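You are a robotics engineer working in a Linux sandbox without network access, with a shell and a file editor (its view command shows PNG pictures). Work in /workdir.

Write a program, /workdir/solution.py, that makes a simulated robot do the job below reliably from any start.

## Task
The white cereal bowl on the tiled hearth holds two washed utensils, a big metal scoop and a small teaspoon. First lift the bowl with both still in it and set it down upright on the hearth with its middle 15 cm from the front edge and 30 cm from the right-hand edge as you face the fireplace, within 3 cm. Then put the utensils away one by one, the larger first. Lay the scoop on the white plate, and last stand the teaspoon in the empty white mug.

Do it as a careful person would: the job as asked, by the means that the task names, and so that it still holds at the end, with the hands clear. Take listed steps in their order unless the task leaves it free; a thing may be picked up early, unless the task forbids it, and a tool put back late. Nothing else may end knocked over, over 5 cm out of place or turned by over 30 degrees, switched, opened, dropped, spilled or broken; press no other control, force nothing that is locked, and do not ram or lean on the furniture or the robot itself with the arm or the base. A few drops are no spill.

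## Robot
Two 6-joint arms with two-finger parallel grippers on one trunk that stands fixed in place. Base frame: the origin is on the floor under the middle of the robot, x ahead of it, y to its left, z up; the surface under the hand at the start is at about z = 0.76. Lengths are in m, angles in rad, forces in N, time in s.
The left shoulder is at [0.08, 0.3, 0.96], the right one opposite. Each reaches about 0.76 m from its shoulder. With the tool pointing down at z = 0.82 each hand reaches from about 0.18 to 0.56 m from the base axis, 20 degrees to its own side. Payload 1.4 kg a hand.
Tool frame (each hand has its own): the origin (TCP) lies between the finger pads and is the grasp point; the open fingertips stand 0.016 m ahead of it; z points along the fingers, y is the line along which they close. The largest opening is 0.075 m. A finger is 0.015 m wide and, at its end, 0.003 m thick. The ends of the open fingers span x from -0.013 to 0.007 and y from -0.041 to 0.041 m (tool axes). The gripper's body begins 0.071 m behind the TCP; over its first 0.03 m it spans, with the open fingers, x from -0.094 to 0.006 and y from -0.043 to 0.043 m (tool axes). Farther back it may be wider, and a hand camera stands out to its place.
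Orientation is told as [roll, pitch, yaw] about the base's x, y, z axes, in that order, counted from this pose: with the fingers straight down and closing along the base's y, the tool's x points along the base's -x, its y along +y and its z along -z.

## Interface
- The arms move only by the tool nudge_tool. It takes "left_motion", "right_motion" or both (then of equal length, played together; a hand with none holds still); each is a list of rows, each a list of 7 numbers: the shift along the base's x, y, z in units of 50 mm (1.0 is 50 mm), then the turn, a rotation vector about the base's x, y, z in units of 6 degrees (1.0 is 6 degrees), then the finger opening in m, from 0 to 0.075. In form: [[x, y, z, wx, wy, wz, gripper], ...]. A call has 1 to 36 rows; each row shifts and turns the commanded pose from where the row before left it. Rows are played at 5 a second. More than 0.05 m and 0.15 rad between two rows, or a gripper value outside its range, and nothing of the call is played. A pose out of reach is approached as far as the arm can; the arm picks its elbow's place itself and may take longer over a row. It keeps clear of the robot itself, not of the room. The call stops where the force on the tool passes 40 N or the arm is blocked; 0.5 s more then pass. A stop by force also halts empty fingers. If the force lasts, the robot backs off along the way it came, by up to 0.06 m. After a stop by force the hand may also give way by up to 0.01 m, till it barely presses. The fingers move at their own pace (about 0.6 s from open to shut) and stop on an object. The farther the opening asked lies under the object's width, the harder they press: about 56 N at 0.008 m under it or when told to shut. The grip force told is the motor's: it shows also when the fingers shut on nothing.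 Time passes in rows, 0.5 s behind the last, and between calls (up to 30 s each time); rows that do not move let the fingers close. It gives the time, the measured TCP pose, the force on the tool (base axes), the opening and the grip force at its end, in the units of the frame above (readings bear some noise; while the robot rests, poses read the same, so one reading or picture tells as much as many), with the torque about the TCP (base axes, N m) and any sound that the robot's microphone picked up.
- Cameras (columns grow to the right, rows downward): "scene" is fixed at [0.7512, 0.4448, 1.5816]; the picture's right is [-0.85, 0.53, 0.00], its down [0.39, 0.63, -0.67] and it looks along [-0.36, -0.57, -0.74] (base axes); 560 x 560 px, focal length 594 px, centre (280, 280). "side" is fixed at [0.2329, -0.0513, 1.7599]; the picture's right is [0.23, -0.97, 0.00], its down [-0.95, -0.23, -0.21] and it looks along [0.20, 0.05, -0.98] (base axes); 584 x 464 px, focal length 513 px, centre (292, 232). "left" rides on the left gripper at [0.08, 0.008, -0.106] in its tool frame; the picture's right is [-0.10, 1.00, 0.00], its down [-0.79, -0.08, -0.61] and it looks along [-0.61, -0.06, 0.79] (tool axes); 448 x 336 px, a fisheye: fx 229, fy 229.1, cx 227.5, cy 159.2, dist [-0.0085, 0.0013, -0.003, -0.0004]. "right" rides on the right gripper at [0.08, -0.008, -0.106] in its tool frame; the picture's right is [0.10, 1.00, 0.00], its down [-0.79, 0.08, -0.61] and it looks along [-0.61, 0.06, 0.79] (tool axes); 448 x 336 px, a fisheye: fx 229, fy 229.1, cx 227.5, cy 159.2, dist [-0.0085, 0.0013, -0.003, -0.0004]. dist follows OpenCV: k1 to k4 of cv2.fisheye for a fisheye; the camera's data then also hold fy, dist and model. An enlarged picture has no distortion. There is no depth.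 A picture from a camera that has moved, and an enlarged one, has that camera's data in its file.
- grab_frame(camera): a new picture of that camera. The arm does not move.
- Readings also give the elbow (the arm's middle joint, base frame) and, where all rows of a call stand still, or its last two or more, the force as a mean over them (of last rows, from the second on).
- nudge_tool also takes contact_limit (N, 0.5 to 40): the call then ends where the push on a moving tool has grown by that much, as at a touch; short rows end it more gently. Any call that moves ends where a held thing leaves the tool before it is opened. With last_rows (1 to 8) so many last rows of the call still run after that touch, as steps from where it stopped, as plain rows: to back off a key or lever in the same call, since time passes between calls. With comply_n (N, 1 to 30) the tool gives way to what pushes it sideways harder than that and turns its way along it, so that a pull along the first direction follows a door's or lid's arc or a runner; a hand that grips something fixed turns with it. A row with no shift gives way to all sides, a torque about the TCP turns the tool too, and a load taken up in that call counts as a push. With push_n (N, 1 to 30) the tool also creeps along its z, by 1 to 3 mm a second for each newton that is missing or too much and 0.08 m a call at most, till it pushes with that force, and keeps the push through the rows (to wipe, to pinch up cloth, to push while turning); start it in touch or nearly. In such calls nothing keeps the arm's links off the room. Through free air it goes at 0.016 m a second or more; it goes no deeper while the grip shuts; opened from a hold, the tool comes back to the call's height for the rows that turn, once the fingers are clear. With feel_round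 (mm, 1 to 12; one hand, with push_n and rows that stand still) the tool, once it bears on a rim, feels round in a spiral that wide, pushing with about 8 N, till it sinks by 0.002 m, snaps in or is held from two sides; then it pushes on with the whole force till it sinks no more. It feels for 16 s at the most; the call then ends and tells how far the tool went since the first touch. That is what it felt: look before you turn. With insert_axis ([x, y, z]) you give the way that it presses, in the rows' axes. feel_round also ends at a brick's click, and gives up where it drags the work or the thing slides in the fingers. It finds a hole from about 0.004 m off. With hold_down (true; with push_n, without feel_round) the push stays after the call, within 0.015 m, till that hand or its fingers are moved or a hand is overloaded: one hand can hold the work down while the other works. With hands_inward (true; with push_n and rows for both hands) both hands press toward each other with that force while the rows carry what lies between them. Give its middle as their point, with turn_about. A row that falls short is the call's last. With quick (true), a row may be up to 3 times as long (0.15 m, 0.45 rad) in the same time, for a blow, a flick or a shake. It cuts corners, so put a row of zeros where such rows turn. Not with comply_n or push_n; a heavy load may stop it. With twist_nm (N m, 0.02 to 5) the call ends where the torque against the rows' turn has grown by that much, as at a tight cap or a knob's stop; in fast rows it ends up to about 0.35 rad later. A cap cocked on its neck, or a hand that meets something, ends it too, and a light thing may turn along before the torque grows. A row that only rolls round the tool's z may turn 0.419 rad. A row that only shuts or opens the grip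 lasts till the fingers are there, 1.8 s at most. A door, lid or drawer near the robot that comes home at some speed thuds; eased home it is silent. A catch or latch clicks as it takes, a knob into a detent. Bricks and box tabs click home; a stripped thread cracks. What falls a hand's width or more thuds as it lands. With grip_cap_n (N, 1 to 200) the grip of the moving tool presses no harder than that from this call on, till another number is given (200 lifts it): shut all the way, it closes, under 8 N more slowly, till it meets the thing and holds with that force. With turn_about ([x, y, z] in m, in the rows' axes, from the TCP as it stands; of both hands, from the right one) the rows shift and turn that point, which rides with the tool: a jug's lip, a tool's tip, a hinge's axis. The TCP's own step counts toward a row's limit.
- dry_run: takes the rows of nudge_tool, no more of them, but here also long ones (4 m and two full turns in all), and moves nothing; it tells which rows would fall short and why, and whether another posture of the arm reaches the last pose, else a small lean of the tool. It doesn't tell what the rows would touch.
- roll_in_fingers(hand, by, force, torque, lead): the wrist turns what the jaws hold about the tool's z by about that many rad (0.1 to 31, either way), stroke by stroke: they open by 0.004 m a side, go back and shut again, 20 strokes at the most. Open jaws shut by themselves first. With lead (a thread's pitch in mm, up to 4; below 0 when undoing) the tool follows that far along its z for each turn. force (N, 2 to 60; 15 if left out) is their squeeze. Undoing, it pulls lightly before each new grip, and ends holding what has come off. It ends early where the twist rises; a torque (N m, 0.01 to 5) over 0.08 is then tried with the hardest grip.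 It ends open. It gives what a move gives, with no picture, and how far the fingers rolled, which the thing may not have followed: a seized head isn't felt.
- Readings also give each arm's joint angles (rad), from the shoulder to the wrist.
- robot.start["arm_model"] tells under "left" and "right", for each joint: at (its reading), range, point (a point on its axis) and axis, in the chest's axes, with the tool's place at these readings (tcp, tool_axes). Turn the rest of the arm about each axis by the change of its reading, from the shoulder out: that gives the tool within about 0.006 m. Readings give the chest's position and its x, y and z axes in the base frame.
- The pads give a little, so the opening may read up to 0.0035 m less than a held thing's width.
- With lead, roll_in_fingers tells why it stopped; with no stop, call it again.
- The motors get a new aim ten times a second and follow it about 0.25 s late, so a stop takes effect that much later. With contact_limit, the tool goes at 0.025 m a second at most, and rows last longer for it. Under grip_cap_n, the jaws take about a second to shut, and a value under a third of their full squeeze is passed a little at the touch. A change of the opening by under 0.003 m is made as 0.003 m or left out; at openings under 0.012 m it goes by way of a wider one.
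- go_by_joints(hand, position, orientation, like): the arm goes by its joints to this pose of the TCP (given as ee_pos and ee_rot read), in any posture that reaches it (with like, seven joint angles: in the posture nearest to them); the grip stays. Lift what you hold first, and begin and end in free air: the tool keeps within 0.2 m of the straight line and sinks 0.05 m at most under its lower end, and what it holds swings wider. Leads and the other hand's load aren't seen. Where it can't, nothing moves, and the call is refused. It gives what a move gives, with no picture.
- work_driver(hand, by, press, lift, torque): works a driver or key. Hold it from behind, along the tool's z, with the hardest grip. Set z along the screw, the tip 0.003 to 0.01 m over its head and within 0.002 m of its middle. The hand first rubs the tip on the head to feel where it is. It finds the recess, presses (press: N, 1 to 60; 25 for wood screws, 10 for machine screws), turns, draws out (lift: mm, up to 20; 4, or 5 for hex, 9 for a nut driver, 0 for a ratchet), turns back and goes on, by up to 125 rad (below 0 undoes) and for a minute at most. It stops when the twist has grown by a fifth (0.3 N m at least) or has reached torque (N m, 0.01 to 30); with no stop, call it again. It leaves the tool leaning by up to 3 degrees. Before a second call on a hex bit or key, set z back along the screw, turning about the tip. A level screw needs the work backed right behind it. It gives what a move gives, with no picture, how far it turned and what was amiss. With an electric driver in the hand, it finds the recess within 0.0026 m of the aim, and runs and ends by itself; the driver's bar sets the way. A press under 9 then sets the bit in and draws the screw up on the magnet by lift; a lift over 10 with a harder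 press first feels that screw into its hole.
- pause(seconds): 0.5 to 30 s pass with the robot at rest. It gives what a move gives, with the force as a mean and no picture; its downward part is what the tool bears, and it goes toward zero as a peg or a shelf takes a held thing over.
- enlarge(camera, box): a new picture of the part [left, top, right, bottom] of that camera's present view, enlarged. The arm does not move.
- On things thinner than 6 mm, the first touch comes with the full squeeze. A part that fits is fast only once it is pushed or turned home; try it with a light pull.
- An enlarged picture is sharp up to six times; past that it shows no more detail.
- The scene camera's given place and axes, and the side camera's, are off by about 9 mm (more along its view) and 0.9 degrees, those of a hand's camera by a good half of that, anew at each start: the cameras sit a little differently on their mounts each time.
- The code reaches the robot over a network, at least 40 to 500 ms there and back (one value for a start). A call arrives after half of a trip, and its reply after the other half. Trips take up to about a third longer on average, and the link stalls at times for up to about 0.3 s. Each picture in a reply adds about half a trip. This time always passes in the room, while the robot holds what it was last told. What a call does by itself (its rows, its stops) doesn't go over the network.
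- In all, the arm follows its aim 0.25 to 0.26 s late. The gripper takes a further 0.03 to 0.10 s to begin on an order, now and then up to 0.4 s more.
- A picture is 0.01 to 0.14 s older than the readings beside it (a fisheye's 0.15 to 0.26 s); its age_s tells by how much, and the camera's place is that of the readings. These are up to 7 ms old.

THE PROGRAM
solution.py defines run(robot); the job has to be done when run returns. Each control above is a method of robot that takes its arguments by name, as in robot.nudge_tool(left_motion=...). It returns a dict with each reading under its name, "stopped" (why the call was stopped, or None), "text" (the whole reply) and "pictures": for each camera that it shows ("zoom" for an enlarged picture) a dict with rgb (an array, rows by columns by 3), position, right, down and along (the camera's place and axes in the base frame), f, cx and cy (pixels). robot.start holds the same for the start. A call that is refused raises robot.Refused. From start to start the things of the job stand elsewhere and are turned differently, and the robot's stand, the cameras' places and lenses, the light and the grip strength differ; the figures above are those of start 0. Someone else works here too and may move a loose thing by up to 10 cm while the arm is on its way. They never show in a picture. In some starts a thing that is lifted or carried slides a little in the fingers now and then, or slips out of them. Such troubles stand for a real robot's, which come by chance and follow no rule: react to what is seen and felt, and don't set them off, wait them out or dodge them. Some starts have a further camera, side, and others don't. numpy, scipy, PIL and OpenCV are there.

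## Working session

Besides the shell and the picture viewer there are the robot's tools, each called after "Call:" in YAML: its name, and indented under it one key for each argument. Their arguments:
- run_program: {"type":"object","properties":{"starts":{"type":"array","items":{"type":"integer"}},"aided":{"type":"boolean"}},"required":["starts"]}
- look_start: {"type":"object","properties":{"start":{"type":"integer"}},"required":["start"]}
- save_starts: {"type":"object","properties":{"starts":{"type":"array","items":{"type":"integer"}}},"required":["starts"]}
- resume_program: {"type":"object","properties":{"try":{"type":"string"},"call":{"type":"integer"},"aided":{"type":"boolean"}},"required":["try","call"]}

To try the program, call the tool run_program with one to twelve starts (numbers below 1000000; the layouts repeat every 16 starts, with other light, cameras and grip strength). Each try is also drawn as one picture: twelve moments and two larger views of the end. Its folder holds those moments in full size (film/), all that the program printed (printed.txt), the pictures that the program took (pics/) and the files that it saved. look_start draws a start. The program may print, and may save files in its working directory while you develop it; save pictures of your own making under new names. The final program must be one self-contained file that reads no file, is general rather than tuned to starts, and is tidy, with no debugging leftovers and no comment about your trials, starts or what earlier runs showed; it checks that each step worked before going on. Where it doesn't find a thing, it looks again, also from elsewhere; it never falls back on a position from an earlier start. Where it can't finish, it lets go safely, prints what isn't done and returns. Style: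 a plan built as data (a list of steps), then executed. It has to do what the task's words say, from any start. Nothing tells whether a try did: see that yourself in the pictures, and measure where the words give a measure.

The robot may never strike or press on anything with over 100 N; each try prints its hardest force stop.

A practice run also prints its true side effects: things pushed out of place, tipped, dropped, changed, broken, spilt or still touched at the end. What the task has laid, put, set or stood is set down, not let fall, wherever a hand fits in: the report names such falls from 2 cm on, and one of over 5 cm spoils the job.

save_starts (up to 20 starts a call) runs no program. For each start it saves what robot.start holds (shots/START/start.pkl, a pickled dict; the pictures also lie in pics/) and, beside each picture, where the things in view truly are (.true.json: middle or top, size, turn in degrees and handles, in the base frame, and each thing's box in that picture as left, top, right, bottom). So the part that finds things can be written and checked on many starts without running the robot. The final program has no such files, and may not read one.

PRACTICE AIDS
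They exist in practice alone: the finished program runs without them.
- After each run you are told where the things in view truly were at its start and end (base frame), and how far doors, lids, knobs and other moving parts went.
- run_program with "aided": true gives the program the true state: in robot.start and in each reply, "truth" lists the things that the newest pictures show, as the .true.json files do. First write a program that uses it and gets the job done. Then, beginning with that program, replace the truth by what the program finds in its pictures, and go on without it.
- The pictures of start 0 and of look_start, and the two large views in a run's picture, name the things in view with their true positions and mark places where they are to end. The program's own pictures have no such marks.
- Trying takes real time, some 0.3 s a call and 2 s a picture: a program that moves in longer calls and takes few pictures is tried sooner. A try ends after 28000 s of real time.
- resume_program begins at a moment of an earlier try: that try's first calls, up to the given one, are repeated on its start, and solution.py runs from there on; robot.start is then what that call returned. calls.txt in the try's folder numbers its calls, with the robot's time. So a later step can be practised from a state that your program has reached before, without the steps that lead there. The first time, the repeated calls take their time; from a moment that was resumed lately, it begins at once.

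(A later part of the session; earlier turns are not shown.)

View /tmp/m205.png

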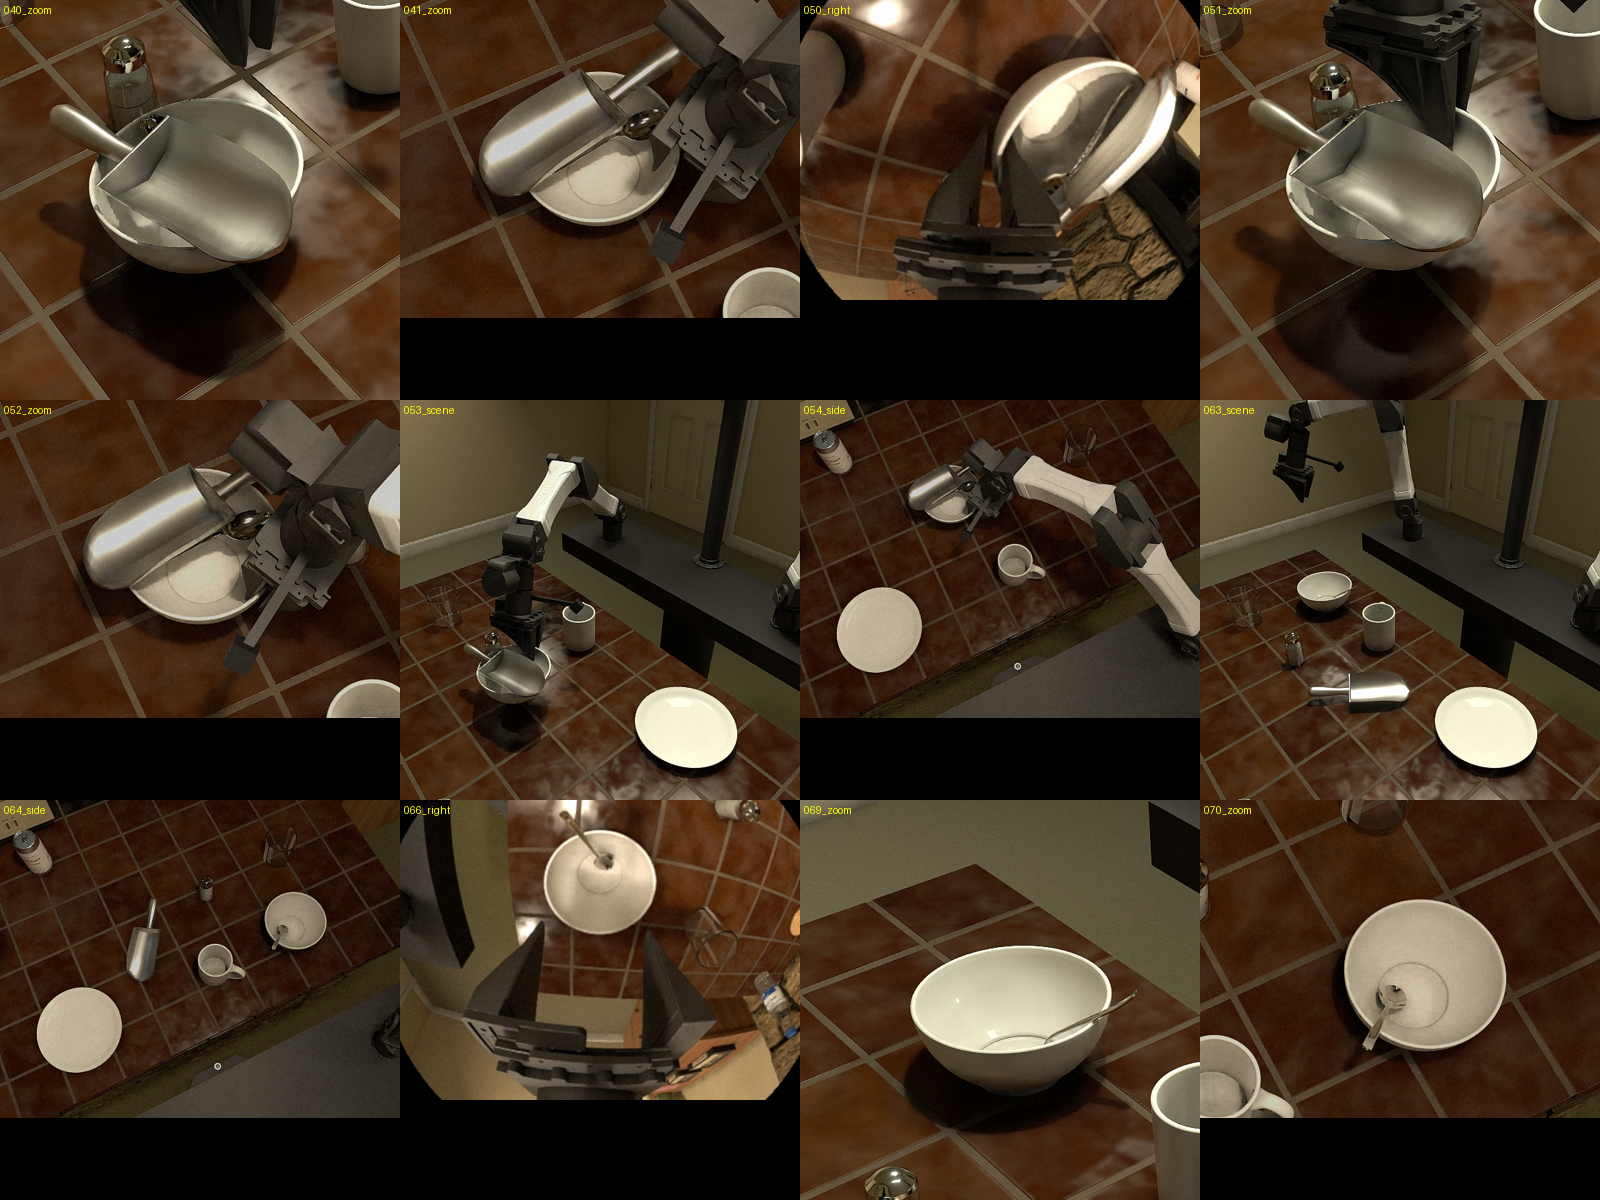

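View /workdir/runs/046_start200/film.png

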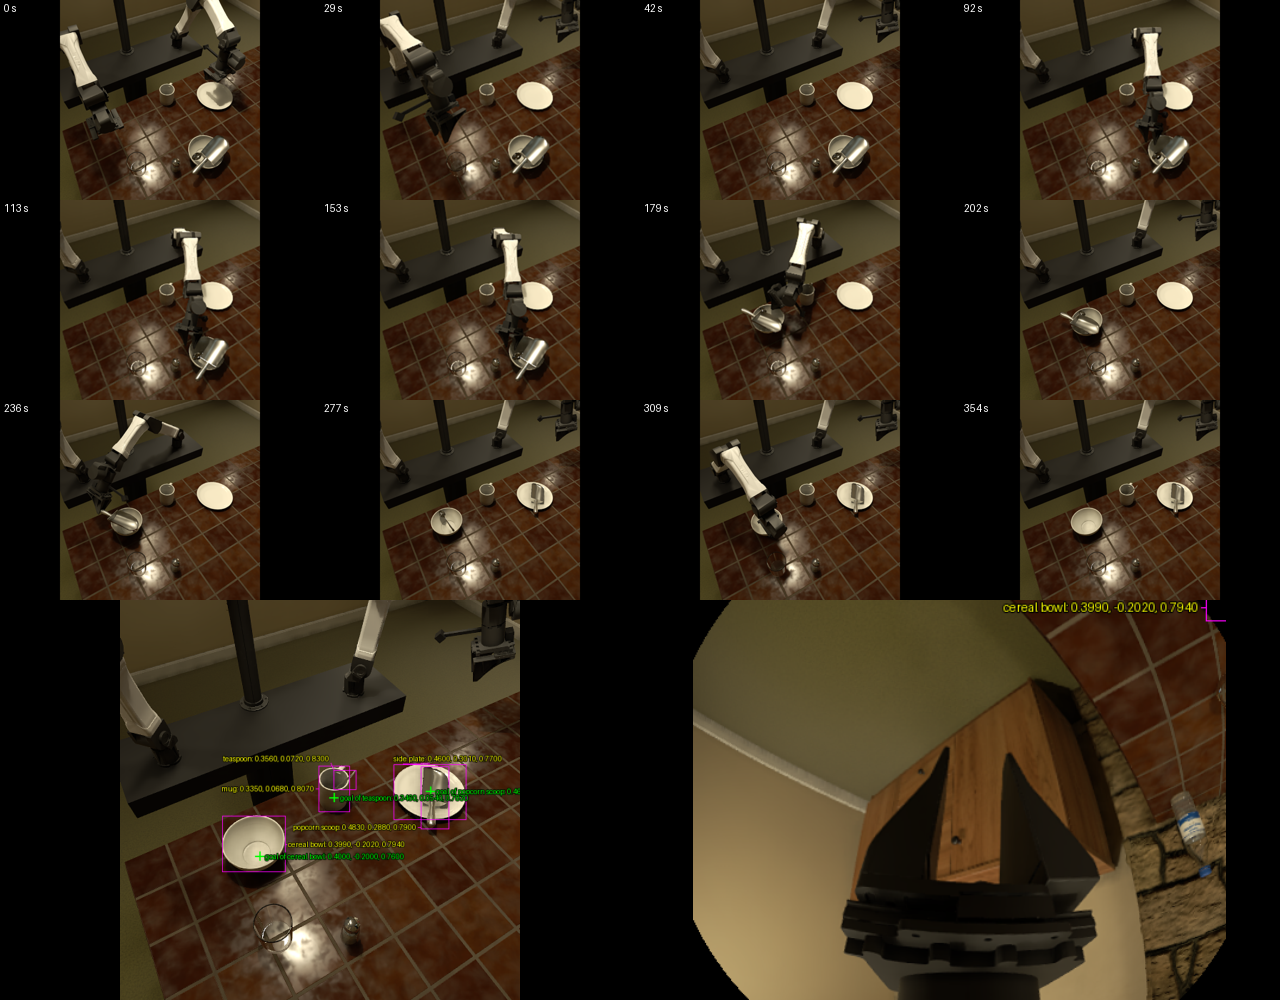

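View /workdir/runs/046_start211/film.png

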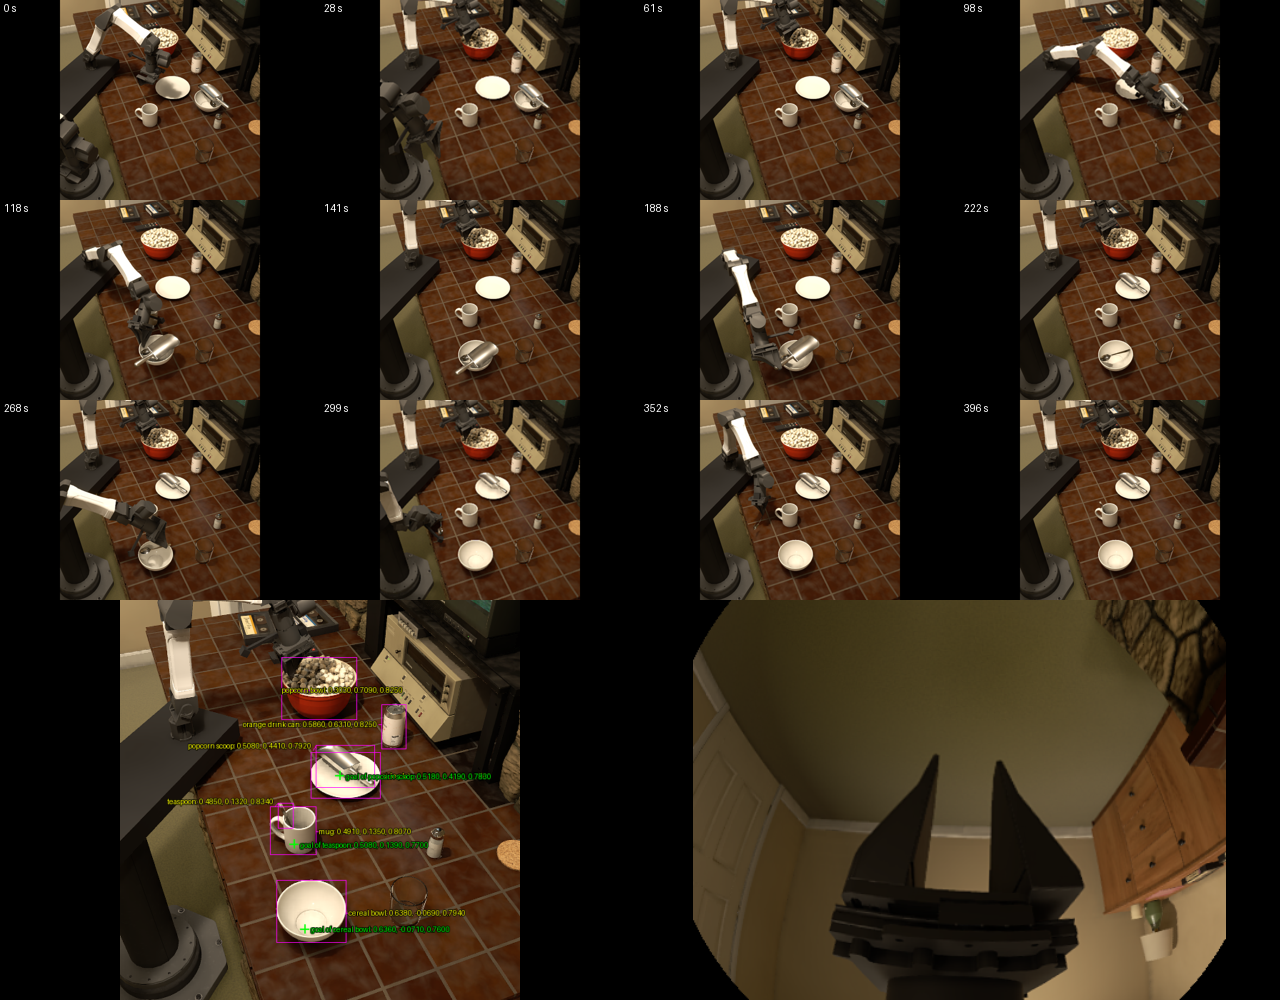

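```bash
cd /workdir; for r in runs/046_start2*; do echo "$r $(wc -l < $r/calls.txt) $(tail -1 $r/calls.txt) gbj=$(grep -c go_by $r/calls.txt) $(cat $r/printed.txt | tr '\n' ' ')"; done; cat dbg.py; cat build.py
```

```text
runs/046_start200 149 149 353.9 s enlarge gbj=0 Trouble: the bowl doesn't come up with the fingers. All done. 
runs/046_start201 136 136 321.9 s enlarge gbj=0 All done. 
runs/046_start202 139 139 311.3 s enlarge gbj=0 All done. 
runs/046_start203 125 125 285.0 s enlarge gbj=0 All done. 
runs/046_start204 128 128 276.7 s enlarge gbj=0 All done. 
runs/046_start205 247 247 631.8 s enlarge gbj=1 Trouble: the bowl is out of the fingers. All done. 
runs/046_start206 131 131 294.9 s enlarge gbj=0 All done. 
runs/046_start207 127 127 276.8 s enlarge gbj=0 All done. 
runs/046_start208 131 131 286.1 s enlarge gbj=0 All done. 
runs/046_start209 131 131 339.7 s enlarge gbj=0 All done. 
runs/046_start210 138 138 327.2 s enlarge gbj=0 All done. 
runs/046_start211 171 171 395.9 s enlarge gbj=0 All done. 
# ---- development logging only
import pickle, time as _time, traceback as _tb, functools as _ft
_NAMES=dict(bowl='cereal bowl',scoop='popcorn scoop',spoon='teaspoon',mug='mug',plate='side plate',glass='tumbler',shaker='salt shaker')
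_MOST_PICS=220
class _Cap(Exception): pass
class Tap:
    def __init__(s,robot):
        s.r=robot; s.start=robot.start; s.truth={}; s.log=[]; s.views={}; s.alive=[]; s.n=0; s.pics=0; s.f=open('log.txt','w'); s.last=robot.start; s._t(robot.start); s.Refused=robot.Refused; s.depth=0
    def _t(s,r):
        for t in r.get('truth') or []: s.truth[t['name']]=t
    def __getattr__(s,name):
        def call(**k):
            if s.pics>_MOST_PICS: raise _Cap('picture cap')
            r=getattr(s.r,name)(**k); s.n+=1; s._t(r); s.pics+=len(r.get('pictures') or {})
            if 'left_ee_pos' in r: s.last=r
            if r.get('stopped'): s.say('STOP',r['stopped'])
            snd=[l for l in r.get('text','').split('\n') if 'sound' in l.lower() or 'heard' in l.lower()]
            if snd: s.say('SOUND',snd)
            return r
        return call
    def say(s,*a):
        with np.printoptions(precision=3,suppress=True,linewidth=200): print(f"[{s.n} t={s.last.get('time',0):.0f}]"+' '*s.depth,*a,file=s.f,flush=True)
    def ids(s,views):
        out=[]
        for v in views:
            if not hasattr(v,'_id'):
                v._id=len(s.views); s.views[v._id]=dict(rgb=cv2.imencode('.png',v.rgb.astype(np.uint8))[1],focal=v.focal,centre=v.centre,fisheye=v.fisheye,camera=v.camera,n=s.n,truth=dict(s.truth))
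            s.views[v._id].update(pose=v.pose,hidden=np.packbits(v.hidden>0.5),placed=v.placed); out.append(v._id)
        return out
    def keep(s,tag,views,**k):
        s.log.append(dict(tag=tag,n=s.n,truth=dict(s.truth),views=s.ids(views),**k)); return len(s.log)-1
    def close(s): pickle.dump(dict(log=s.log,views=s.views),open('log.pkl','wb'))
    def world(s):
        t=s.truth.get('hearth front strip'); w=getattr(s,'worker',None)
        if t is None or w is None or w.sight.tiles is None: return None
        a=np.radians(t['yaw']+90); u=np.array([np.cos(a),np.sin(a)]); v=np.array([-u[1],u[0]]); o=np.array(t['top'][:2])-0.145*u-0.95*v
        G=pose(turn(a*UP),[o[0],o[1],0.76])@pose(np.eye(3),[0.1125,0.1055,0])
        return same_tiles(w.sight.tiles,G)@inverse(G)
    def err(s,name,at):
        W=s.world(); t=s.truth.get(_NAMES[name])
        if W is None or t is None or 'centre' not in t: return ''
        c=carry(W,np.array([t['centre']]))[0]; m=carry(at,SHAPES[name].middle[None])[0]
        yaw=wrapped(np.arctan2(at[1,0],at[0,0])-np.arctan2(W[1,0],W[0,0])-t['yaw']*DEG)/DEG
        return 'ERR(%.0f %.0f %.0f)'%tuple((m-c)*1000)+(f' yaw{yaw:.0f}' if name in ('scoop','spoon','mug') else '')
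_T=None; _NO_SIDE=False
def _brief(at):
    return '(%.3f %.3f %.3f'%tuple(at[:3,3])+' hd%.0f dip%.0f up%.2f)'%(np.arctan2(at[1,0],at[0,0])/DEG,-np.arcsin(at[2,0])/DEG,at[2,2])
def _finder(fn):
    @_ft.wraps(fn)
    def f(*a):
        t=_time.process_time(); r=fn(*a); t=_time.process_time()-t
        name,rest=(a[0],a[1:]) if isinstance(a[0],str) else ('spoon',a)
        k=_T.keep(fn.__name__,rest[0],name=name,things=dict(rest[1]),args=rest[2:],at=r.at,W=_T.world(),result=(r.score,r.seen,r.agrees),second=r.second)
        _T.say(f'#{k} {fn.__name__} {name} v{_T.ids(rest[0])} sc{r.score:.2f} seen{r.seen:.2f} ag{r.agrees:.2f} 2nd{r.second:.2f}',_brief(r.at),_T.err(name,r.at),f'{t:.0f}s'*(t>3))
        return r
    return f
find_standing,find_lying,find_held,find_in_mug,find_fallen=map(_finder,(find_standing,find_lying,find_held,find_in_mug,find_fallen))
_fh=find_hearth
def find_hearth(views,tiles):
    h,p=_fh(views,tiles); W=_T.world(); e=''
    if W is not None:
        t=_T.truth['hearth front strip']; a=np.radians(t['yaw']+90); u=np.array([np.cos(a),np.sin(a)]); v=np.array([-u[1],u[0]]); o=np.array(t['top'][:2])-0.145*u-0.95*v
        e=step_between(np.eye(4),inverse(W@pose(turn(a*UP),[o[0],o[1],0.76]))@h)
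    k=_T.keep('hearth',views,hearth=h,tiles=tiles,things=dict(_T.worker.room.things),W=W); _T.say(f'#{k} hearth',_brief(h),p,e); return h,p
_pt=place_on_things
def place_on_things(view,things):
    r=_pt(view,things); _T.say('place_on_things',None if r is None else step_between(view.pose,r)); return r
_ph=Sight._place_hand
def _place_hand(self,view,arm):
    e=arm.camera; d=arm.doubt(); _ph(self,view,arm); _T.say('hand view',_T.ids([view]),arm.side,'placed' if view.placed else 'NOT PLACED',f'doubt{d/DEG:.1f}',step_between(e,view.pose)*np.repeat([1000,1/DEG],3))
Sight._place_hand=_place_hand
_play=Arm.play
def _logged_play(self,aims):
    before=self.read; stop=_play(self,aims); r=self.robot.last
    _T.log.append(dict(tag='play',n=_T.n,side=self.side,aims=aims,before=before,read=self.read,tool=self.tool,q=r[self.side+'_joint angles'],force=r[self.side+'_contact_force'],load=dict(self.load),bearing=self.bearing,width=self.width,stop=stop,views=[]))
    if self.load or stop: _T.say('play',len(aims),'tool',self.tool[:3,3],'F',np.round(r[self.side+'_contact_force'],1),'w%.4f'%self.width,*(('lag',sizes(step_between(self.read,self.aim))) if 'bowl' in self.load else ()))
    return stop
Arm.play=_logged_play
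_reach=Arm.reach
def _lreach(self,tool,*a,**k):
    s=_reach(self,tool,*a,**k); _T.say('reach miss',step_between(tool,self.tool)*np.repeat([1000,1/DEG],3),'F',np.round(_T.last[self.side+'_contact_force'],1)); return s
Arm.reach=_lreach
_sf=Arm.set_fingers
def _lsf(self,*o):
    _sf(self,*o); _T.say('fingers',o[-1],'w%.4f'%self.width)
Arm.set_fingers=_lsf
def _show(x):
    if isinstance(x,Errand): return x.thing
    if isinstance(x,Arm): return x.side
    if isinstance(x,Way):
        return f'Way({x.arm.side} cost{x.cost:.2f} grasp{x.grasp[:3,3].round(3)} place{_brief(x.place)})'
    if isinstance(x,(str,bool,int,float)) or x is None: return str(x)
    if isinstance(x,np.ndarray) and x.shape==(4,4): return str(x[:3,3].round(3))
    if isinstance(x,np.ndarray) and x.ndim==1: return str(x.round(3))
    if isinstance(x,list): return str([y for y in x if isinstance(y,str)])
    if isinstance(x,tuple): return ' '.join(_show(y) for y in x if isinstance(y,float))
    return '.'
def _trace(cls,name):
    fn=getattr(cls,name)
    def f(self,*a):
        t=_time.process_time(); _T.say('>',name,*map(_show,a)); _T.depth+=1
        if name in ('choose','take','bring','set_down'): _T.keep(name,[],things=dict(self.room.things),hearth=self.room.hearth,clutter=np.float16(self.room.clutter) if name=='choose' else None,arms={s:{k:v for k,v in vars(x).items() if k not in('robot','link')} for s,x in self.arms.items()})
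        try: r=fn(self,*a)
        except Trouble as e:
            _T.depth-=1; _T.say('! TROUBLE in',name,e); raise
        _T.depth-=1; t=_time.process_time()-t
        if name in ('choose','take','look_round'): _T.say('<',name,_show(r),f'{t:.0f}s')
        return r
    setattr(cls,name,f)
for _n in ('survey','take_stock','search','peer','choose','take','look_round','bring','set_down','let_go','unburden','run_errand','park'):
    if hasattr(Worker,_n): _trace(Worker,_n)
_route=Watcher.route
def _lroute(self,arm,start,end,load):
    t=_time.process_time(); p,c=_route(self,arm,start,end,load); t=_time.process_time()-t
    _T.say('route',arm.side,end[:3,3],f'cost{c:.2f} top{p[:,2,3].max():.3f}',f'{t:.0f}s'*(t>2)); return p,c
Watcher.route=_lroute
_wi=Worker.__init__
def _lwi(self,robot): _wi(self,robot); _T.worker=self
Worker.__init__=_lwi
_run=run
def run(robot):
    global _T
    _T=Tap(robot)
    if _NO_SIDE is True or _NO_SIDE=='mix' and int(np.sum(robot.start['pictures']['scene']['rgb'],dtype=np.int64))%2: print('(no side)'); _T.start=dict(_T.start,pictures={k:v for k,v in _T.start['pictures'].items() if k!='side'})
    try: _run(_T)
    except Exception:
        _T.say(_tb.format_exc()); print(_tb.format_exc()[-700:])
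    finally:
        _T.say('END pics',_T.pics,'cpu',_time.process_time(),'MB',__import__('resource').getrusage(0).ru_maxrss//1024); _T.close()
import glob,sys
def source(extra=None):
    s=''.join(open(f).read() for f in sorted(glob.glob('/workdir/src/*.py')))
    if extra: s+='\n'+open(extra).read()
    return s
if __name__=='__main__':
    open('/workdir/core.py','w').write(source())
    open('/workdir/solution.py','w').write(source(sys.argv[1] if len(sys.argv)>1 else None))
```

```bash
cd /workdir; cp solution.py final_046.py; python build.py dbg.py; cat lg.sh; sed -n 1,144p src/g_room.py
```

```text
#!/bin/bash
grep -v "find_standing\|hand view\|route \|> park\|play \|> look_round\|> let_go\|reach miss\|< look_round \[\]\|> choose\|> take \|> run_err\|TROUBLE in run\|< take\|place_on\|> unburden" runs/$1/log.txt | sed 's/^\[\([0-9]*\) t=[0-9]*\] */\1 /; s/find_//' | cut -c1-${2:-150}

# ---------------------------------------------------------------------------------------- room to move

LEVEL = 0.76
TRUNK = np.array([(-0.15, -0.42, 0), (0.12, 0.42, 0.88)])
SAFE = 0.03  # distance to keep on the way
BARRED = 20  # the cost of what must not be done


class Room:
    """What is known to stand on the hearth: the job's things, and whatever else as a table of distances."""

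    LOW, HIGH, CELL = np.array([0.0, -0.8, LEVEL]), np.array([1.15, 0.8, LEVEL + 0.4]), 0.01

    def __init__(self):
        self.things, self.hearth, self.failed_grasps = {}, None, []
        self.clutter = np.ones((2, 2, 2), np.float32)

    def having(self, **things):
        """The same room with things elsewhere, or gone (None)."""
        other = copy.copy(self)
        other.things = {name: at for name, at in {**self.things, **things}.items() if at is not None}
        return other

    def middle(self, name):
        return carry(self.things[name], SHAPES[name].middle[None])[0]

    def within(self, name, support):
        """Whether a utensil's middle is well inside the rim of a piece of crockery."""
        if name not in self.things or support not in self.things:
            return False
        offset = self.middle(name) - self.things[support][:3, 3]
        return np.hypot(*offset[:2]) < {"bowl": 0.065, "plate": 0.055, "mug": 0.036}[support] and offset[2] > 0.012

    def gaps(self, balls, spare=None, floor=True):
        """Free distance round each ball; spare holds balls of the other arm."""
        points = balls[..., :3]
        gaps = np.linalg.norm(points - np.clip(points, *TRUNK), axis=-1)
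        if floor:
            gaps = np.minimum(gaps, points[..., 2] - LEVEL)
        gaps = np.minimum(gaps, table_values(self.clutter, (points - self.LOW) / self.CELL))
        for name, at in self.things.items():
            gaps = np.minimum(gaps, SHAPES[name].distance(at, points))
        if spare is not None:
            gaps = np.minimum(gaps, cKDTree(spare[:, :3]).query(points, distance_upper_bound=0.2)[0] - 0.07)
        return gaps - balls[..., 3]

    def arm_gaps(self, arm, tools, opening, spare=None):
        """Free distance round the arm at these poses; the fingertips may come closer than the rest."""
        balls = arm.balls(tools, opening)
        tips = np.linalg.norm(balls[..., :3] - tools[..., None, :3, 3], axis=-1) < opening / 2 + 0.015
        return (self.gaps(balls, spare) + 0.005 * tips)[..., :-len(UPPER_ARM_BALLS)].min(-1)

    def load_gaps(self, tools, load, floor=True):
        """Free distance round the things that a hand carries (name: pose in the tool frame)."""
        gaps = np.ones(tools.shape[:-2])
        for name, held in load.items():
            balls = SHAPES[name].balls
            middles = carry(tools @ held, balls[:, :3])
            cover = np.concatenate([middles, 0 * middles[..., :1] + balls[:, 3:]], -1)
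            gaps = np.minimum(gaps, self.gaps(cover, floor=floor).min(-1))
        return gaps


def ground(points, things, wider=0.0):
    """Height of what lies under these points: hearth, plate or bowl, the last two so much wider."""
    height = np.full(points.shape[:-1], LEVEL)
    for name, profile in (("plate", PLATE_PROFILE), ("bowl", BOWL_PROFILE)):
        if name in things:
            radius, top = np.array(profile).T
            local = (points - things[name][:3, 3]) @ things[name][:3, :3]
            out = np.hypot(local[..., 0], local[..., 1])
            above = np.interp(out, radius, top + 0.002) - local[..., 2]
            height = np.where(out < radius[-1] + wider, np.maximum(height, points[..., 2] + above), height)
    return height


def path_risks(paths, gaps):
    """How badly paths keep their distance, wherever their ends allow it; BARRED or more if they come too close."""
    steps = np.linalg.norm(np.diff(paths[..., :3, 3], axis=1), axis=-1)
    run = np.concatenate([0 * steps[:, :1], np.cumsum(steps, 1)], 1)
    wanted = np.minimum(gaps[:, :1] + 0.15 * run, gaps[:, -1:] + 0.15 * (run[:, -1:] - run))
    lack = np.maximum(np.minimum(wanted, SAFE) - gaps, 0).max(1)
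    return 60 * lack + 3000 * lack ** 2 + BARRED * (np.minimum(wanted - 0.006, SAFE / 2) > gaps).any(1)


def free_route(arm, room, start, end, load, spare):
    """A path on which the joints run evenly from start to end, with a detour if need be; and its cost."""
    first, last = arm.link.joints(arm.reading_for(np.array([start, end])))[0]
    low = np.minimum.reduce([arm.link.low + 0.08, first, last])
    high = np.maximum.reduce([arm.link.high - 0.08, first, last])
    share = np.linspace(0, 1, 31)[:, None]
    rng = np.random.default_rng(0)
    best = None, np.inf
    for size in (0.25, 0.5, 0.9, 0.5, 0.9):
        detours = size * rng.normal(size=(60, 2, 1, 6)) * rng.uniform(0, 1, (60, 1, 1, 1)) * [0.5, 1, 1, 1, 1, 0.7]
        detours[:12] = 0
        detours[:12, 0, 0, 1] = -size * np.linspace(0, 1.5, 12)
        joints = np.clip(first + share * (last - first) + detours[:, 0] * np.sin(np.pi * share) ** 0.8
                         + 0.4 * detours[:, 1] * np.sin(2 * np.pi * share), low, high)
        reads = arm.link.tool(joints)
        paths = arm.truly(reads)
        gaps = np.minimum(room.arm_gaps(arm, paths, arm.opening, spare), room.load_gaps(paths, load))
        astray = np.abs(arm.link.joints(reads)[0] - joints).max((1, 2)) > 0.05
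        astray |= joints[..., 2].min(1) < min(LEAST_BEND, first[2], last[2]) - 0.05
        costs = path_risks(paths, gaps) + np.linalg.norm(detours, axis=(1, 3))[:, 0] + BARRED * astray
        best = min(best, (paths[costs.argmin()], costs.min()), key=lambda pair: pair[1])
        if best[1] < 2 * size:
            break
    return best


def level_route(arm, room, start, end, load, spare):
    """A path that keeps the bowl level, as low and straight as the room allows; and its cost."""
    middle = pose(np.eye(3), load["bowl"][:3, 3])
    share = np.linspace(0, 1, 31)[:, None]
    travel = np.clip((share - 0.07) / 0.86, 0, 1)
    once, twice, axes = np.sin(np.pi * travel), np.sin(2 * np.pi * travel), np.eye(6)
    bends = np.array([np.clip(np.minimum(share, 1 - share) / 0.2, 0, 1) * axes[2], once * axes[0], once * axes[1],
                      once * axes[5], twice * axes[0], twice * axes[1]])
    whole = step_between(start @ middle, end @ middle)

    def paths_for(detours, way):
        steps = travel * way + np.tensordot(np.c_[np.abs(detours[:, 0]), detours[:, 1:]], bends, 1)
        return nudged(start @ middle, steps) @ inverse(middle)

    def costs_of(detours, way):
        paths = paths_for(detours, way)
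        margins = arm.margin(paths)
        short = min(0.05, margins[0, 0] - 0.03, margins[0, -1] - 0.03) - margins.min(1)
        short = np.maximum(short, np.abs(np.diff(arm.link.joints(paths)[0], axis=1)).max((1, 2)) - 0.5)
        costs, ok = 2 * BARRED + short, short < 0
        if ok.any():
            gaps = np.minimum(room.arm_gaps(arm, paths[ok], 0.01, spare), room.load_gaps(paths[ok], load, floor=False))
            costs[ok] = path_risks(paths[ok], gaps)
        return costs + np.abs(detours) @ [70, 1.5, 1.5, 0.3, 2, 2]

    rough = combinations([0, 0.04, 0.08], [-0.12, -0.06, 0, 0.06], [-0.1, -0.05, 0, 0.05, 0.1], [-0.6, 0, 0.6], 0, 0)
    best = None, np.inf
    for way in [whole, whole - 2 * np.pi * np.sign(whole[5]) * axes[5]][:1 + (abs(whole[5]) > 2.2)]:
        detour, top = climb(lambda detours: -costs_of(detours, way), rough[costs_of(rough, way).argmin()],
                            [0.015, 0.02, 0.02, 0.25, 0.015, 0.015], rounds=3, crowd=48)
        best = min(best, (paths_for(detour[None], way)[0], -top), key=lambda pair: pair[1])
    return best
```

Call:
run_program:
  starts: [205]
  aided: true

```text
start 205: the program ran to its end; ended at 1365 s after 281 calls; force stops 0; side effects: none; picture: runs/047_start205/film.png
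truly, at the start (base frame, m): cereal bowl middle [0.61, 0.013, 0.794], turned -90.0 degrees; hearth front strip top [0.395, 0.35, 0.76], turned -90.0 degrees; popcorn scoop middle [0.635, 0.01, 0.841], turned -77.0 degrees; side plate middle [0.402, 0.298, 0.77], turned -169.0 degrees; teaspoon middle [0.61, 0.012, 0.824], turned -90.0 degrees; mug middle [0.38, -0.065, 0.807], turned -135.0 degrees; tumbler middle [0.61, -0.35, 0.806], turned -90.0 degrees; salt shaker middle [0.59, -0.127, 0.804], turned -90.0 degrees; popcorn bowl middle [0.715, 0.487, 0.825], turned -90.0 degrees
truly, at the end (base frame, m): cereal bowl middle [0.399, -0.278, 0.794], turned -21.0 degrees; hearth front strip top [0.395, 0.35, 0.76], turned -90.0 degrees; popcorn scoop middle [0.655, 0.059, 0.781], turned -53.0 degrees; side plate middle [0.402, 0.298, 0.77], turned -169.0 degrees; teaspoon middle [0.609, 0.019, 0.767], turned -8.0 degrees; mug middle [0.38, -0.065, 0.807], turned -135.0 degrees; tumbler middle [0.61, -0.35, 0.806], turned -90.0 degrees
truly, parts that move: orange can ring pull turns from 0 (shut) to 100 (open) degrees: -0 at the start, -0 to -0 on the way, -0 at the end; recorder pause button slides from 0 (shut) to 2 (open) mm: -0 at the start, -0 to -0 on the way, -0 at the end; recorder record button slides from 0 (shut) to 2 (open) mm: -0 at the start, -0 to -0 on the way, -0 at the end; cassette slot flap turns from 0 (shut) to 90 (open) degrees: -0 at the start, -0 to -0 on the way, -0 at the end; selector sixth input button slides from 0 (shut) to 3 (open) mm: -0 at the start, -0 to -0 on the way, -0 at the end; recorder fast forward button slides from 0 (shut) to 2 (open) mm: -0 at the start, -0 to -0 on the way, -0 at the end; recorder counter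 reset button slides from 0 (shut) to 2 (open) mm: -0 at the start, -0 to -0 on the way, -0 at the end
Trouble: the bowl is out of the fingers.
Trouble: the scoop is not to be seen.
Trouble: the scoop is not to be seen.
Trouble: the scoop is not to be seen.
Trouble: the scoop is not to be seen.
Trouble: the scoop is not to be seen.
Not seen to be done: set the bowl down at its place; lay the scoop on the plate; stand the teaspoon in the mug.
```

```bash
cd /workdir; python build.py; cut -c1-200 runs/047_start205/log.txt | sed -n '/> run_errand/,$p' | head -130
```

```text
[30 t=112] > run_errand bowl
[30 t=112]  > choose bowl
[30 t=112]   route right [ 0.357 -0.349  0.848] cost3.71 top0.884 
[30 t=112]   route right [ 0.373 -0.357  0.848] cost3.61 top0.884 
[30 t=112]   route right [ 0.343 -0.337  0.848] cost3.67 top0.883 
[30 t=112]   route right [ 0.391 -0.361  0.848] cost3.55 top0.881 
[30 t=112]   route right [ 0.409 -0.36   0.847] cost3.63 top0.883 
[30 t=112]   route right [ 0.334 -0.321  0.848] cost3.49 top0.886 
[30 t=112]   route right [ 0.344 -0.245  0.848] cost3.41 top0.884 
[30 t=112]   route right [ 0.334 -0.261  0.848] cost3.49 top0.888 
[30 t=112]   route right [ 0.426 -0.354  0.846] cost3.54 top0.882 
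[30 t=112]   route right [ 0.358 -0.233  0.848] cost3.41 top0.881 
[30 t=112]  < choose Way(right cost3.93 grasp[-0.063 -0.03   0.058] place(0.397 -0.292 0.760 hd44 dip-0 up1.00)) 19s
[30 t=112]  > take bowl Way(right cost3.93 grasp[-0.063 -0.03   0.058] place(0.397 -0.292 0.760 hd44 dip-0 up1.00))
[30 t=112]   route right [ 0.529 -0.025  0.874] cost0.00 top0.979 
[32 t=144]   hand view [16] right placed doubt0.4 [ 0.643 -0.566 -0.164 -0.079 -0.005  0.062]
[34 t=144]   #35 find_standing bowl v[17, 18, 16] sc0.38 seen0.81 ag0.74 2nd0.14 (0.611 0.016 0.760 hd0 dip-0 up1.00) ERR(-3 -1 0) 
[36 t=150]   reach miss [-0.237  0.621 -0.807 -0.11   0.073 -0.1  ] F [-6.3 -3.3  0.2]
[38 t=154]   reach miss [ 0.222 -0.706 -0.997 -0.113  0.205 -0.1  ] F [-6.4 -3.1  0. ]
[39 t=157]   fingers 0.0 w0.0120
[40 t=162]   play 23 tool [ 0.549 -0.013  0.844] F [-7.8 -4.1 -2.4] w0.0120 lag [0.035 0.111]
[40 t=162]  < take Way(right cost3.93 grasp[-0.063 -0.03   0.058] place(0.397 -0.292 0.760 hd44 dip-0 up1.00)) 1s
[40 t=162]  > bring bowl right [ 0.373 -0.357  0.818]
[40 t=162]   > look_round bowl right .
[41 t=162]    hand view [19] right placed doubt0.3 [-0.41   0.303 -1.874 -0.271  0.357 -0.006]
[45 t=162]    #42 find_held bowl v[20, 21, 19] sc0.31 seen0.74 ag0.66 2nd0.11 (0.615 0.016 0.789 hd-2 dip-2 up1.00) ERR(-3 -1 1) 
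[45 t=162]    #43 find_standing glass v[20, 21, 19, 22, 23] sc0.44 seen1.85 ag0.41 2nd0.29 (0.606 -0.345 0.760 hd0 dip-0 up1.00) ERR(-4 0 0) 
[45 t=162]    #44 find_standing glass v[20, 21, 19, 22, 23] sc0.44 seen1.85 ag0.41 2nd0.29 (0.606 -0.345 0.760 hd0 dip-0 up1.00) ERR(-4 0 0) 
[45 t=162]    #45 find_standing mug v[20, 21, 19, 22, 23] sc0.86 seen1.61 ag0.72 2nd0.26 (0.393 -0.047 0.760 hd-136 dip-0 up1.00) ERR(-2 0 2) yaw-1 
[45 t=162]    #46 find_standing plate v[20, 21, 19, 22, 23] sc0.61 seen0.93 ag0.84 2nd0.32 (0.405 0.303 0.760 hd0 dip-0 up1.00) ERR(-3 -1 2) 
[45 t=162]    #47 find_standing shaker v[20, 21, 19, 22, 23] sc0.28 seen0.81 ag0.60 2nd0.16 (0.589 -0.123 0.760 hd0 dip-0 up1.00) ERR(-3 -1 0) 
[45 t=162]    #48 find_standing shaker v[20, 21, 19, 22, 23] sc0.28 seen0.81 ag0.60 2nd0.17 (0.589 -0.123 0.760 hd0 dip-0 up1.00) ERR(-3 -1 0) 
[45 t=162]   < look_round [] 4s
[45 t=162]   route right [ 0.372 -0.359  0.846] cost3.63 top0.886 
[46 t=174]   play 24 tool [ 0.484 -0.164  0.885] F [ 7.1  2.2 -2. ] w0.0240 lag [0.019 0.052]
[47 t=178]   STOP stopped in row 21 (right hand): the held thing left the tool; the commanded pose is now the measured one
[48 t=179]   play 21 tool [ 0.376 -0.353  0.862] F [-0.6 -0.3  1. ] w0.0000 lag [0.001 0.001]
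[48 t=179]   > look_round bowl right .
[48 t=179]   ! TROUBLE in look_round the bowl is out of the fingers
[48 t=179]  ! TROUBLE in bring the bowl is out of the fingers
[48 t=179]  > unburden bowl right [ 0.548 -0.015  0.818]
[48 t=179]   > let_go bowl right
[49 t=182]    fingers 0.04 w0.0400
[50 t=184]  > park right
[50 t=184]   route right [ 0.28 -0.55  0.98] cost0.00 top0.980 
[51 t=187] ! TROUBLE in run_errand the bowl is out of the fingers
[51 t=187] > take_stock
[53 t=187]  #53 find_standing glass v[24, 25] sc0.35 seen1.62 ag0.38 2nd0.27 (0.607 -0.346 0.760 hd0 dip-0 up1.00) ERR(-3 -0 0) 
[53 t=187]  #54 find_standing glass v[24, 25] sc0.35 seen1.62 ag0.38 2nd0.27 (0.607 -0.346 0.760 hd0 dip-0 up1.00) ERR(-3 -0 0) 
[53 t=187]  #55 find_standing shaker v[24, 25] sc0.45 seen1.19 ag0.59 2nd0.31 (0.589 -0.123 0.760 hd0 dip-0 up1.00) ERR(-3 -1 0) 
[53 t=187]  #56 find_standing shaker v[24, 25] sc0.45 seen1.19 ag0.59 2nd0.31 (0.589 -0.123 0.760 hd0 dip-0 up1.00) ERR(-3 -1 0) 
[53 t=187]  #57 find_standing plate v[24, 25] sc0.61 seen0.93 ag0.84 2nd0.32 (0.405 0.303 0.760 hd0 dip-0 up1.00) ERR(-3 -1 2) 
[53 t=187]  > peer [ 0.403 -0.284  0.792] 0
[53 t=187]   route right [ 0.401 -0.264  0.969] cost0.00 top0.977 
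[55 t=192]   hand view [26] right placed doubt0.4 [ 0.058 -1.044  3.041  0.613 -0.511 -0.081]
[55 t=192]   > park right
[55 t=192]    route right [ 0.28 -0.55  0.98] cost0.00 top0.980 
[56 t=196]  #60 find_standing bowl v[24, 25, 26] sc0.48 seen1.04 ag0.64 2nd0.22 (0.398 -0.273 0.760 hd44 dip-0 up1.00) ERR(-2 -2 0) 
[56 t=196]  #61 find_fallen bowl v[24, 25, 26] sc0.48 seen1.04 ag0.64 2nd0.22 (0.398 -0.273 0.760 hd44 dip-0 up1.00) ERR(-2 -2 0) 
[56 t=196]  #62 find_standing mug v[24, 25] sc0.71 seen1.43 ag0.68 2nd0.42 (0.393 -0.047 0.760 hd-136 dip-0 up1.00) ERR(-2 0 2) yaw-1 
[58 t=196]  #63 find_lying scoop v[27, 28] sc-0.01 seen0.79 ag0.15 2nd0.02 (0.383 -0.330 0.823 hd-113 dip32 up0.82) ERR(-268 -375 54) yaw-60 6s
[58 t=196]  > search scoop []
[58 t=196]   > peer [ 0.423 -0.266  0.838] 0
[58 t=196]    route right [ 0.423 -0.273  0.939] cost0.00 top0.978 
[60 t=208]    hand view [29] right placed doubt0.3 [ 0.034 -0.332 -0.031 -0.051  0.044  0.016]
[60 t=208]    > park right
[60 t=208]     route right [ 0.28 -0.55  0.98] cost0.00 top0.980 
[63 t=212]   #66 find_lying scoop v[29, 30, 31] sc-0.07 seen1.15 ag0.10 2nd0.02 (0.384 -0.330 0.822 hd-114 dip34 up0.81) ERR(-267 -375 54) yaw-61 10s
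[65 t=212]   #67 find_lying scoop v[29, 32, 33] sc-0.38 seen1.37 ag0.02 2nd0.00 (0.266 -0.145 0.785 hd-99 dip1 up1.00) ERR(-389 -185 3) yaw-45 31s
[65 t=212]   > peer [ 0.269 -0.122  0.784]
[65 t=212]    route left [ 0.276 -0.118  0.885] cost0.00 top0.977 
[67 t=258]    hand view [34] left placed doubt0.6 [-0.524 -1.896  0.527 -0.407 -0.302 -0.137]
[67 t=258]    > park left
[67 t=258]     route left [0.28 0.55 0.98] cost0.00 top0.980 
[70 t=264]   #70 find_lying scoop v[34, 35, 36] sc0.01 seen0.68 ag0.23 2nd0.03 (0.452 -0.295 0.842 hd-44 dip-0 up0.97) ERR(-223 -342 60) yaw10 7s
[70 t=264]   > peer [ 0.398 -0.273  0.76 ] 1
[70 t=264]    route right [ 0.386 -0.257  0.937] cost0.00 top0.978 
[72 t=276]    hand view [37] right placed doubt0.2 [ 0.116  0.411 -0.111 -0.071 -0.031 -0.08 ]
[72 t=276]    > park right
[72 t=276]     route right [ 0.28 -0.55  0.98] cost0.00 top0.980 
[75 t=279]   #73 find_lying scoop v[37, 38, 39] sc-0.10 seen1.67 ag0.09 2nd0.04 (0.368 -0.212 0.842 hd119 dip-36 up-0.81) ERR(-282 -292 48) yaw172 9s
[75 t=279]   > peer [ 0.393 -0.047  0.76 ] 2
[75 t=279]    route right [ 0.385 -0.065  0.937] cost0.00 top0.975 
[77 t=294]    hand view [40] right placed doubt0.4 [-0.006  0.278  0.891 -0.136 -0.067 -0.002]
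[77 t=294]    > park right
[77 t=294]     route right [ 0.28 -0.55  0.98] cost0.00 top0.980 
[80 t=299]   #76 find_lying scoop v[40, 41, 42] sc0.09 seen0.31 ag0.49 2nd0.04 (0.463 -0.281 0.844 hd-33 dip0 up0.83) ERR(-215 -332 63) yaw20 9s
[82 t=299]   #77 find_lying scoop v[40, 43, 44] sc-0.02 seen1.12 ag0.19 2nd0.01 (0.432 -0.310 0.818 hd-60 dip11 up0.86) ERR(-239 -353 41) yaw-6 30s
[82 t=299]   > peer [ 0.42  -0.29   0.822]
[82 t=299]    route right [ 0.42  -0.297  0.923] cost0.00 top0.978 
[84 t=342]    hand view [45] right placed doubt0.2 [-0.28  -0.536 -0.085  0.128  0.005  0.027]
[84 t=342]    > park right
[84 t=342]     route right [ 0.28 -0.55  0.98] cost0.00 top0.980 
[87 t=346]   #80 find_lying scoop v[45, 46, 47] sc-0.03 seen1.21 ag0.13 2nd0.03 (0.384 -0.331 0.823 hd-114 dip32 up0.82) ERR(-267 -376 53) yaw-60 8s
[87 t=346]   > peer [0.405 0.303 0.76 ] 3
[87 t=346]    route left [0.401 0.297 0.861] cost0.00 top0.976 
[89 t=361]    hand view [48] left placed doubt0.4 [-1.371 -0.71   1.241  0.002 -0.062  0.064]
[89 t=361]    > park left
[89 t=361]     route left [0.28 0.55 0.98] cost0.00 top0.980 
[92 t=367]   #83 find_lying scoop v[48, 49, 50] sc0.00 seen0.00 ag0.00 2nd0.00 (0.443 -0.280 0.842 hd-32 dip-1 up0.99) ERR(-235 -331 59) yaw21 10s
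[94 t=367]   #84 find_lying scoop v[48, 51, 52] sc0.00 seen0.01 ag0.06 2nd0.00 (0.395 0.558 0.772 hd-175 dip1 up0.97) ERR(-241 497 -9) yaw-122 27s
[94 t=367]   > peer [0.418 0.56  0.772]
[94 t=367]    route left [0.418 0.553 0.873] cost0.00 top0.972 
[96 t=411]    hand view [53] left placed doubt0.3 [-0.312  0.691 -0.864 -0.045 -0.197  0.003]
[96 t=411]    > park left
[96 t=411]     route left [0.28 0.55 0.98] cost0.00 top0.980 
[97 t=416]   #87 find_lying scoop v[53] sc0.00 seen0.00 ag0.00 2nd0.00 (0.443 -0.280 0.842 hd-32 dip-1 up0.99) ERR(-235 -331 59) yaw21 3s
[97 t=416]  ! TROUBLE in search the scoop is not to be seen
[97 t=416] ! TROUBLE in take_stock the scoop is not to be seen
[97 t=416] > take_stock
[99 t=416]  #88 find_standing glass v[54, 55] sc0.31 seen1.62 ag0.36 2nd0.27 (0.606 -0.346 0.760 hd0 dip-0 up1.00) ERR(-4 -0 0) 
[99 t=416]  #89 find_standing glass v[54, 55] sc0.31 seen1.62 ag0.36 2nd0.27 (0.606 -0.346 0.760 hd0 dip-0 up1.00) ERR(-4 -0 0) 
[99 t=416]  #90 find_standing shaker v[54, 55] sc0.47 seen1.19 ag0.61 2nd0.31 (0.589 -0.123 0.760 hd0 dip-0 up1.00) ERR(-3 -1 0) 
[99 t=416]  #91 find_standing plate v[54, 55] sc0.61 seen0.93 ag0.84 2nd0.32 (0.405 0.303 0.760 hd0 dip-0 up1.00) ERR(-3 -1 2) 
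[99 t=416]  > peer [ 0.398 -0.273  0.794] 0
[99 t=416]   route right [ 0.395 -0.253  0.971] cost0.00 top0.977 
[101 t=424]   hand view [56] right placed doubt0.2 [ 0.452  0.083  0.381  0.035  0.032 -0.01 ]
[101 t=424]   > park right
[101 t=424]    route right [ 0.28 -0.55  0.98] cost0.00 top0.980 
[102 t=428]  #94 find_standing bowl v[54, 55, 56] sc0.47 seen1.02 ag0.64 2nd0.22 (0.398 -0.274 0.760 hd44 dip-0 up1.00) ERR(-2 -2 0) 
[102 t=428]  #95 find_fallen bowl v[54, 55, 56] sc0.47 seen1.02 ag0.64 2nd0.22 (0.398 -0.274 0.760 hd44 dip-0 up1.00) ERR(-2 -2 0) 
[102 t=428]  #96 find_standing mug v[54, 55] sc0.71 seen1.43 ag0.68 2nd0.43 (0.393 -0.047 0.760 hd-136 dip-0 up1.00) ERR(-2 0 2) yaw-1 
[104 t=428]  #97 find_lying scoop v[57, 58] sc-0.01 seen0.80 ag0.19 2nd0.02 (0.386 -0.334 0.823 hd-114 dip28 up0.84) ERR(-265 -378 52) yaw-60 7s
[104 t=428]  > search scoop []
[104 t=428]   > peer [ 0.423 -0.266  0.838] 0
[104 t=428]    route right [ 0.423 -0.273  0.939] cost0.00 top0.978 
[106 t=441]    hand view [59] right placed doubt0.2 [-0.571 -0.174  0.06   0.061 -0.069  0.047]
[106 t=441]    > park right
[106 t=441]     route right [ 0.28 -0.55  0.98] cost0.00 top0.980 
[109 t=445]   #100 find_lying scoop v[59, 60, 61] sc-0.06 seen1.15 ag0.11 2nd0.02 (0.384 -0.330 0.821 hd-114 dip35 up0.81) ERR(-267 -375 52) yaw-60 11s
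```

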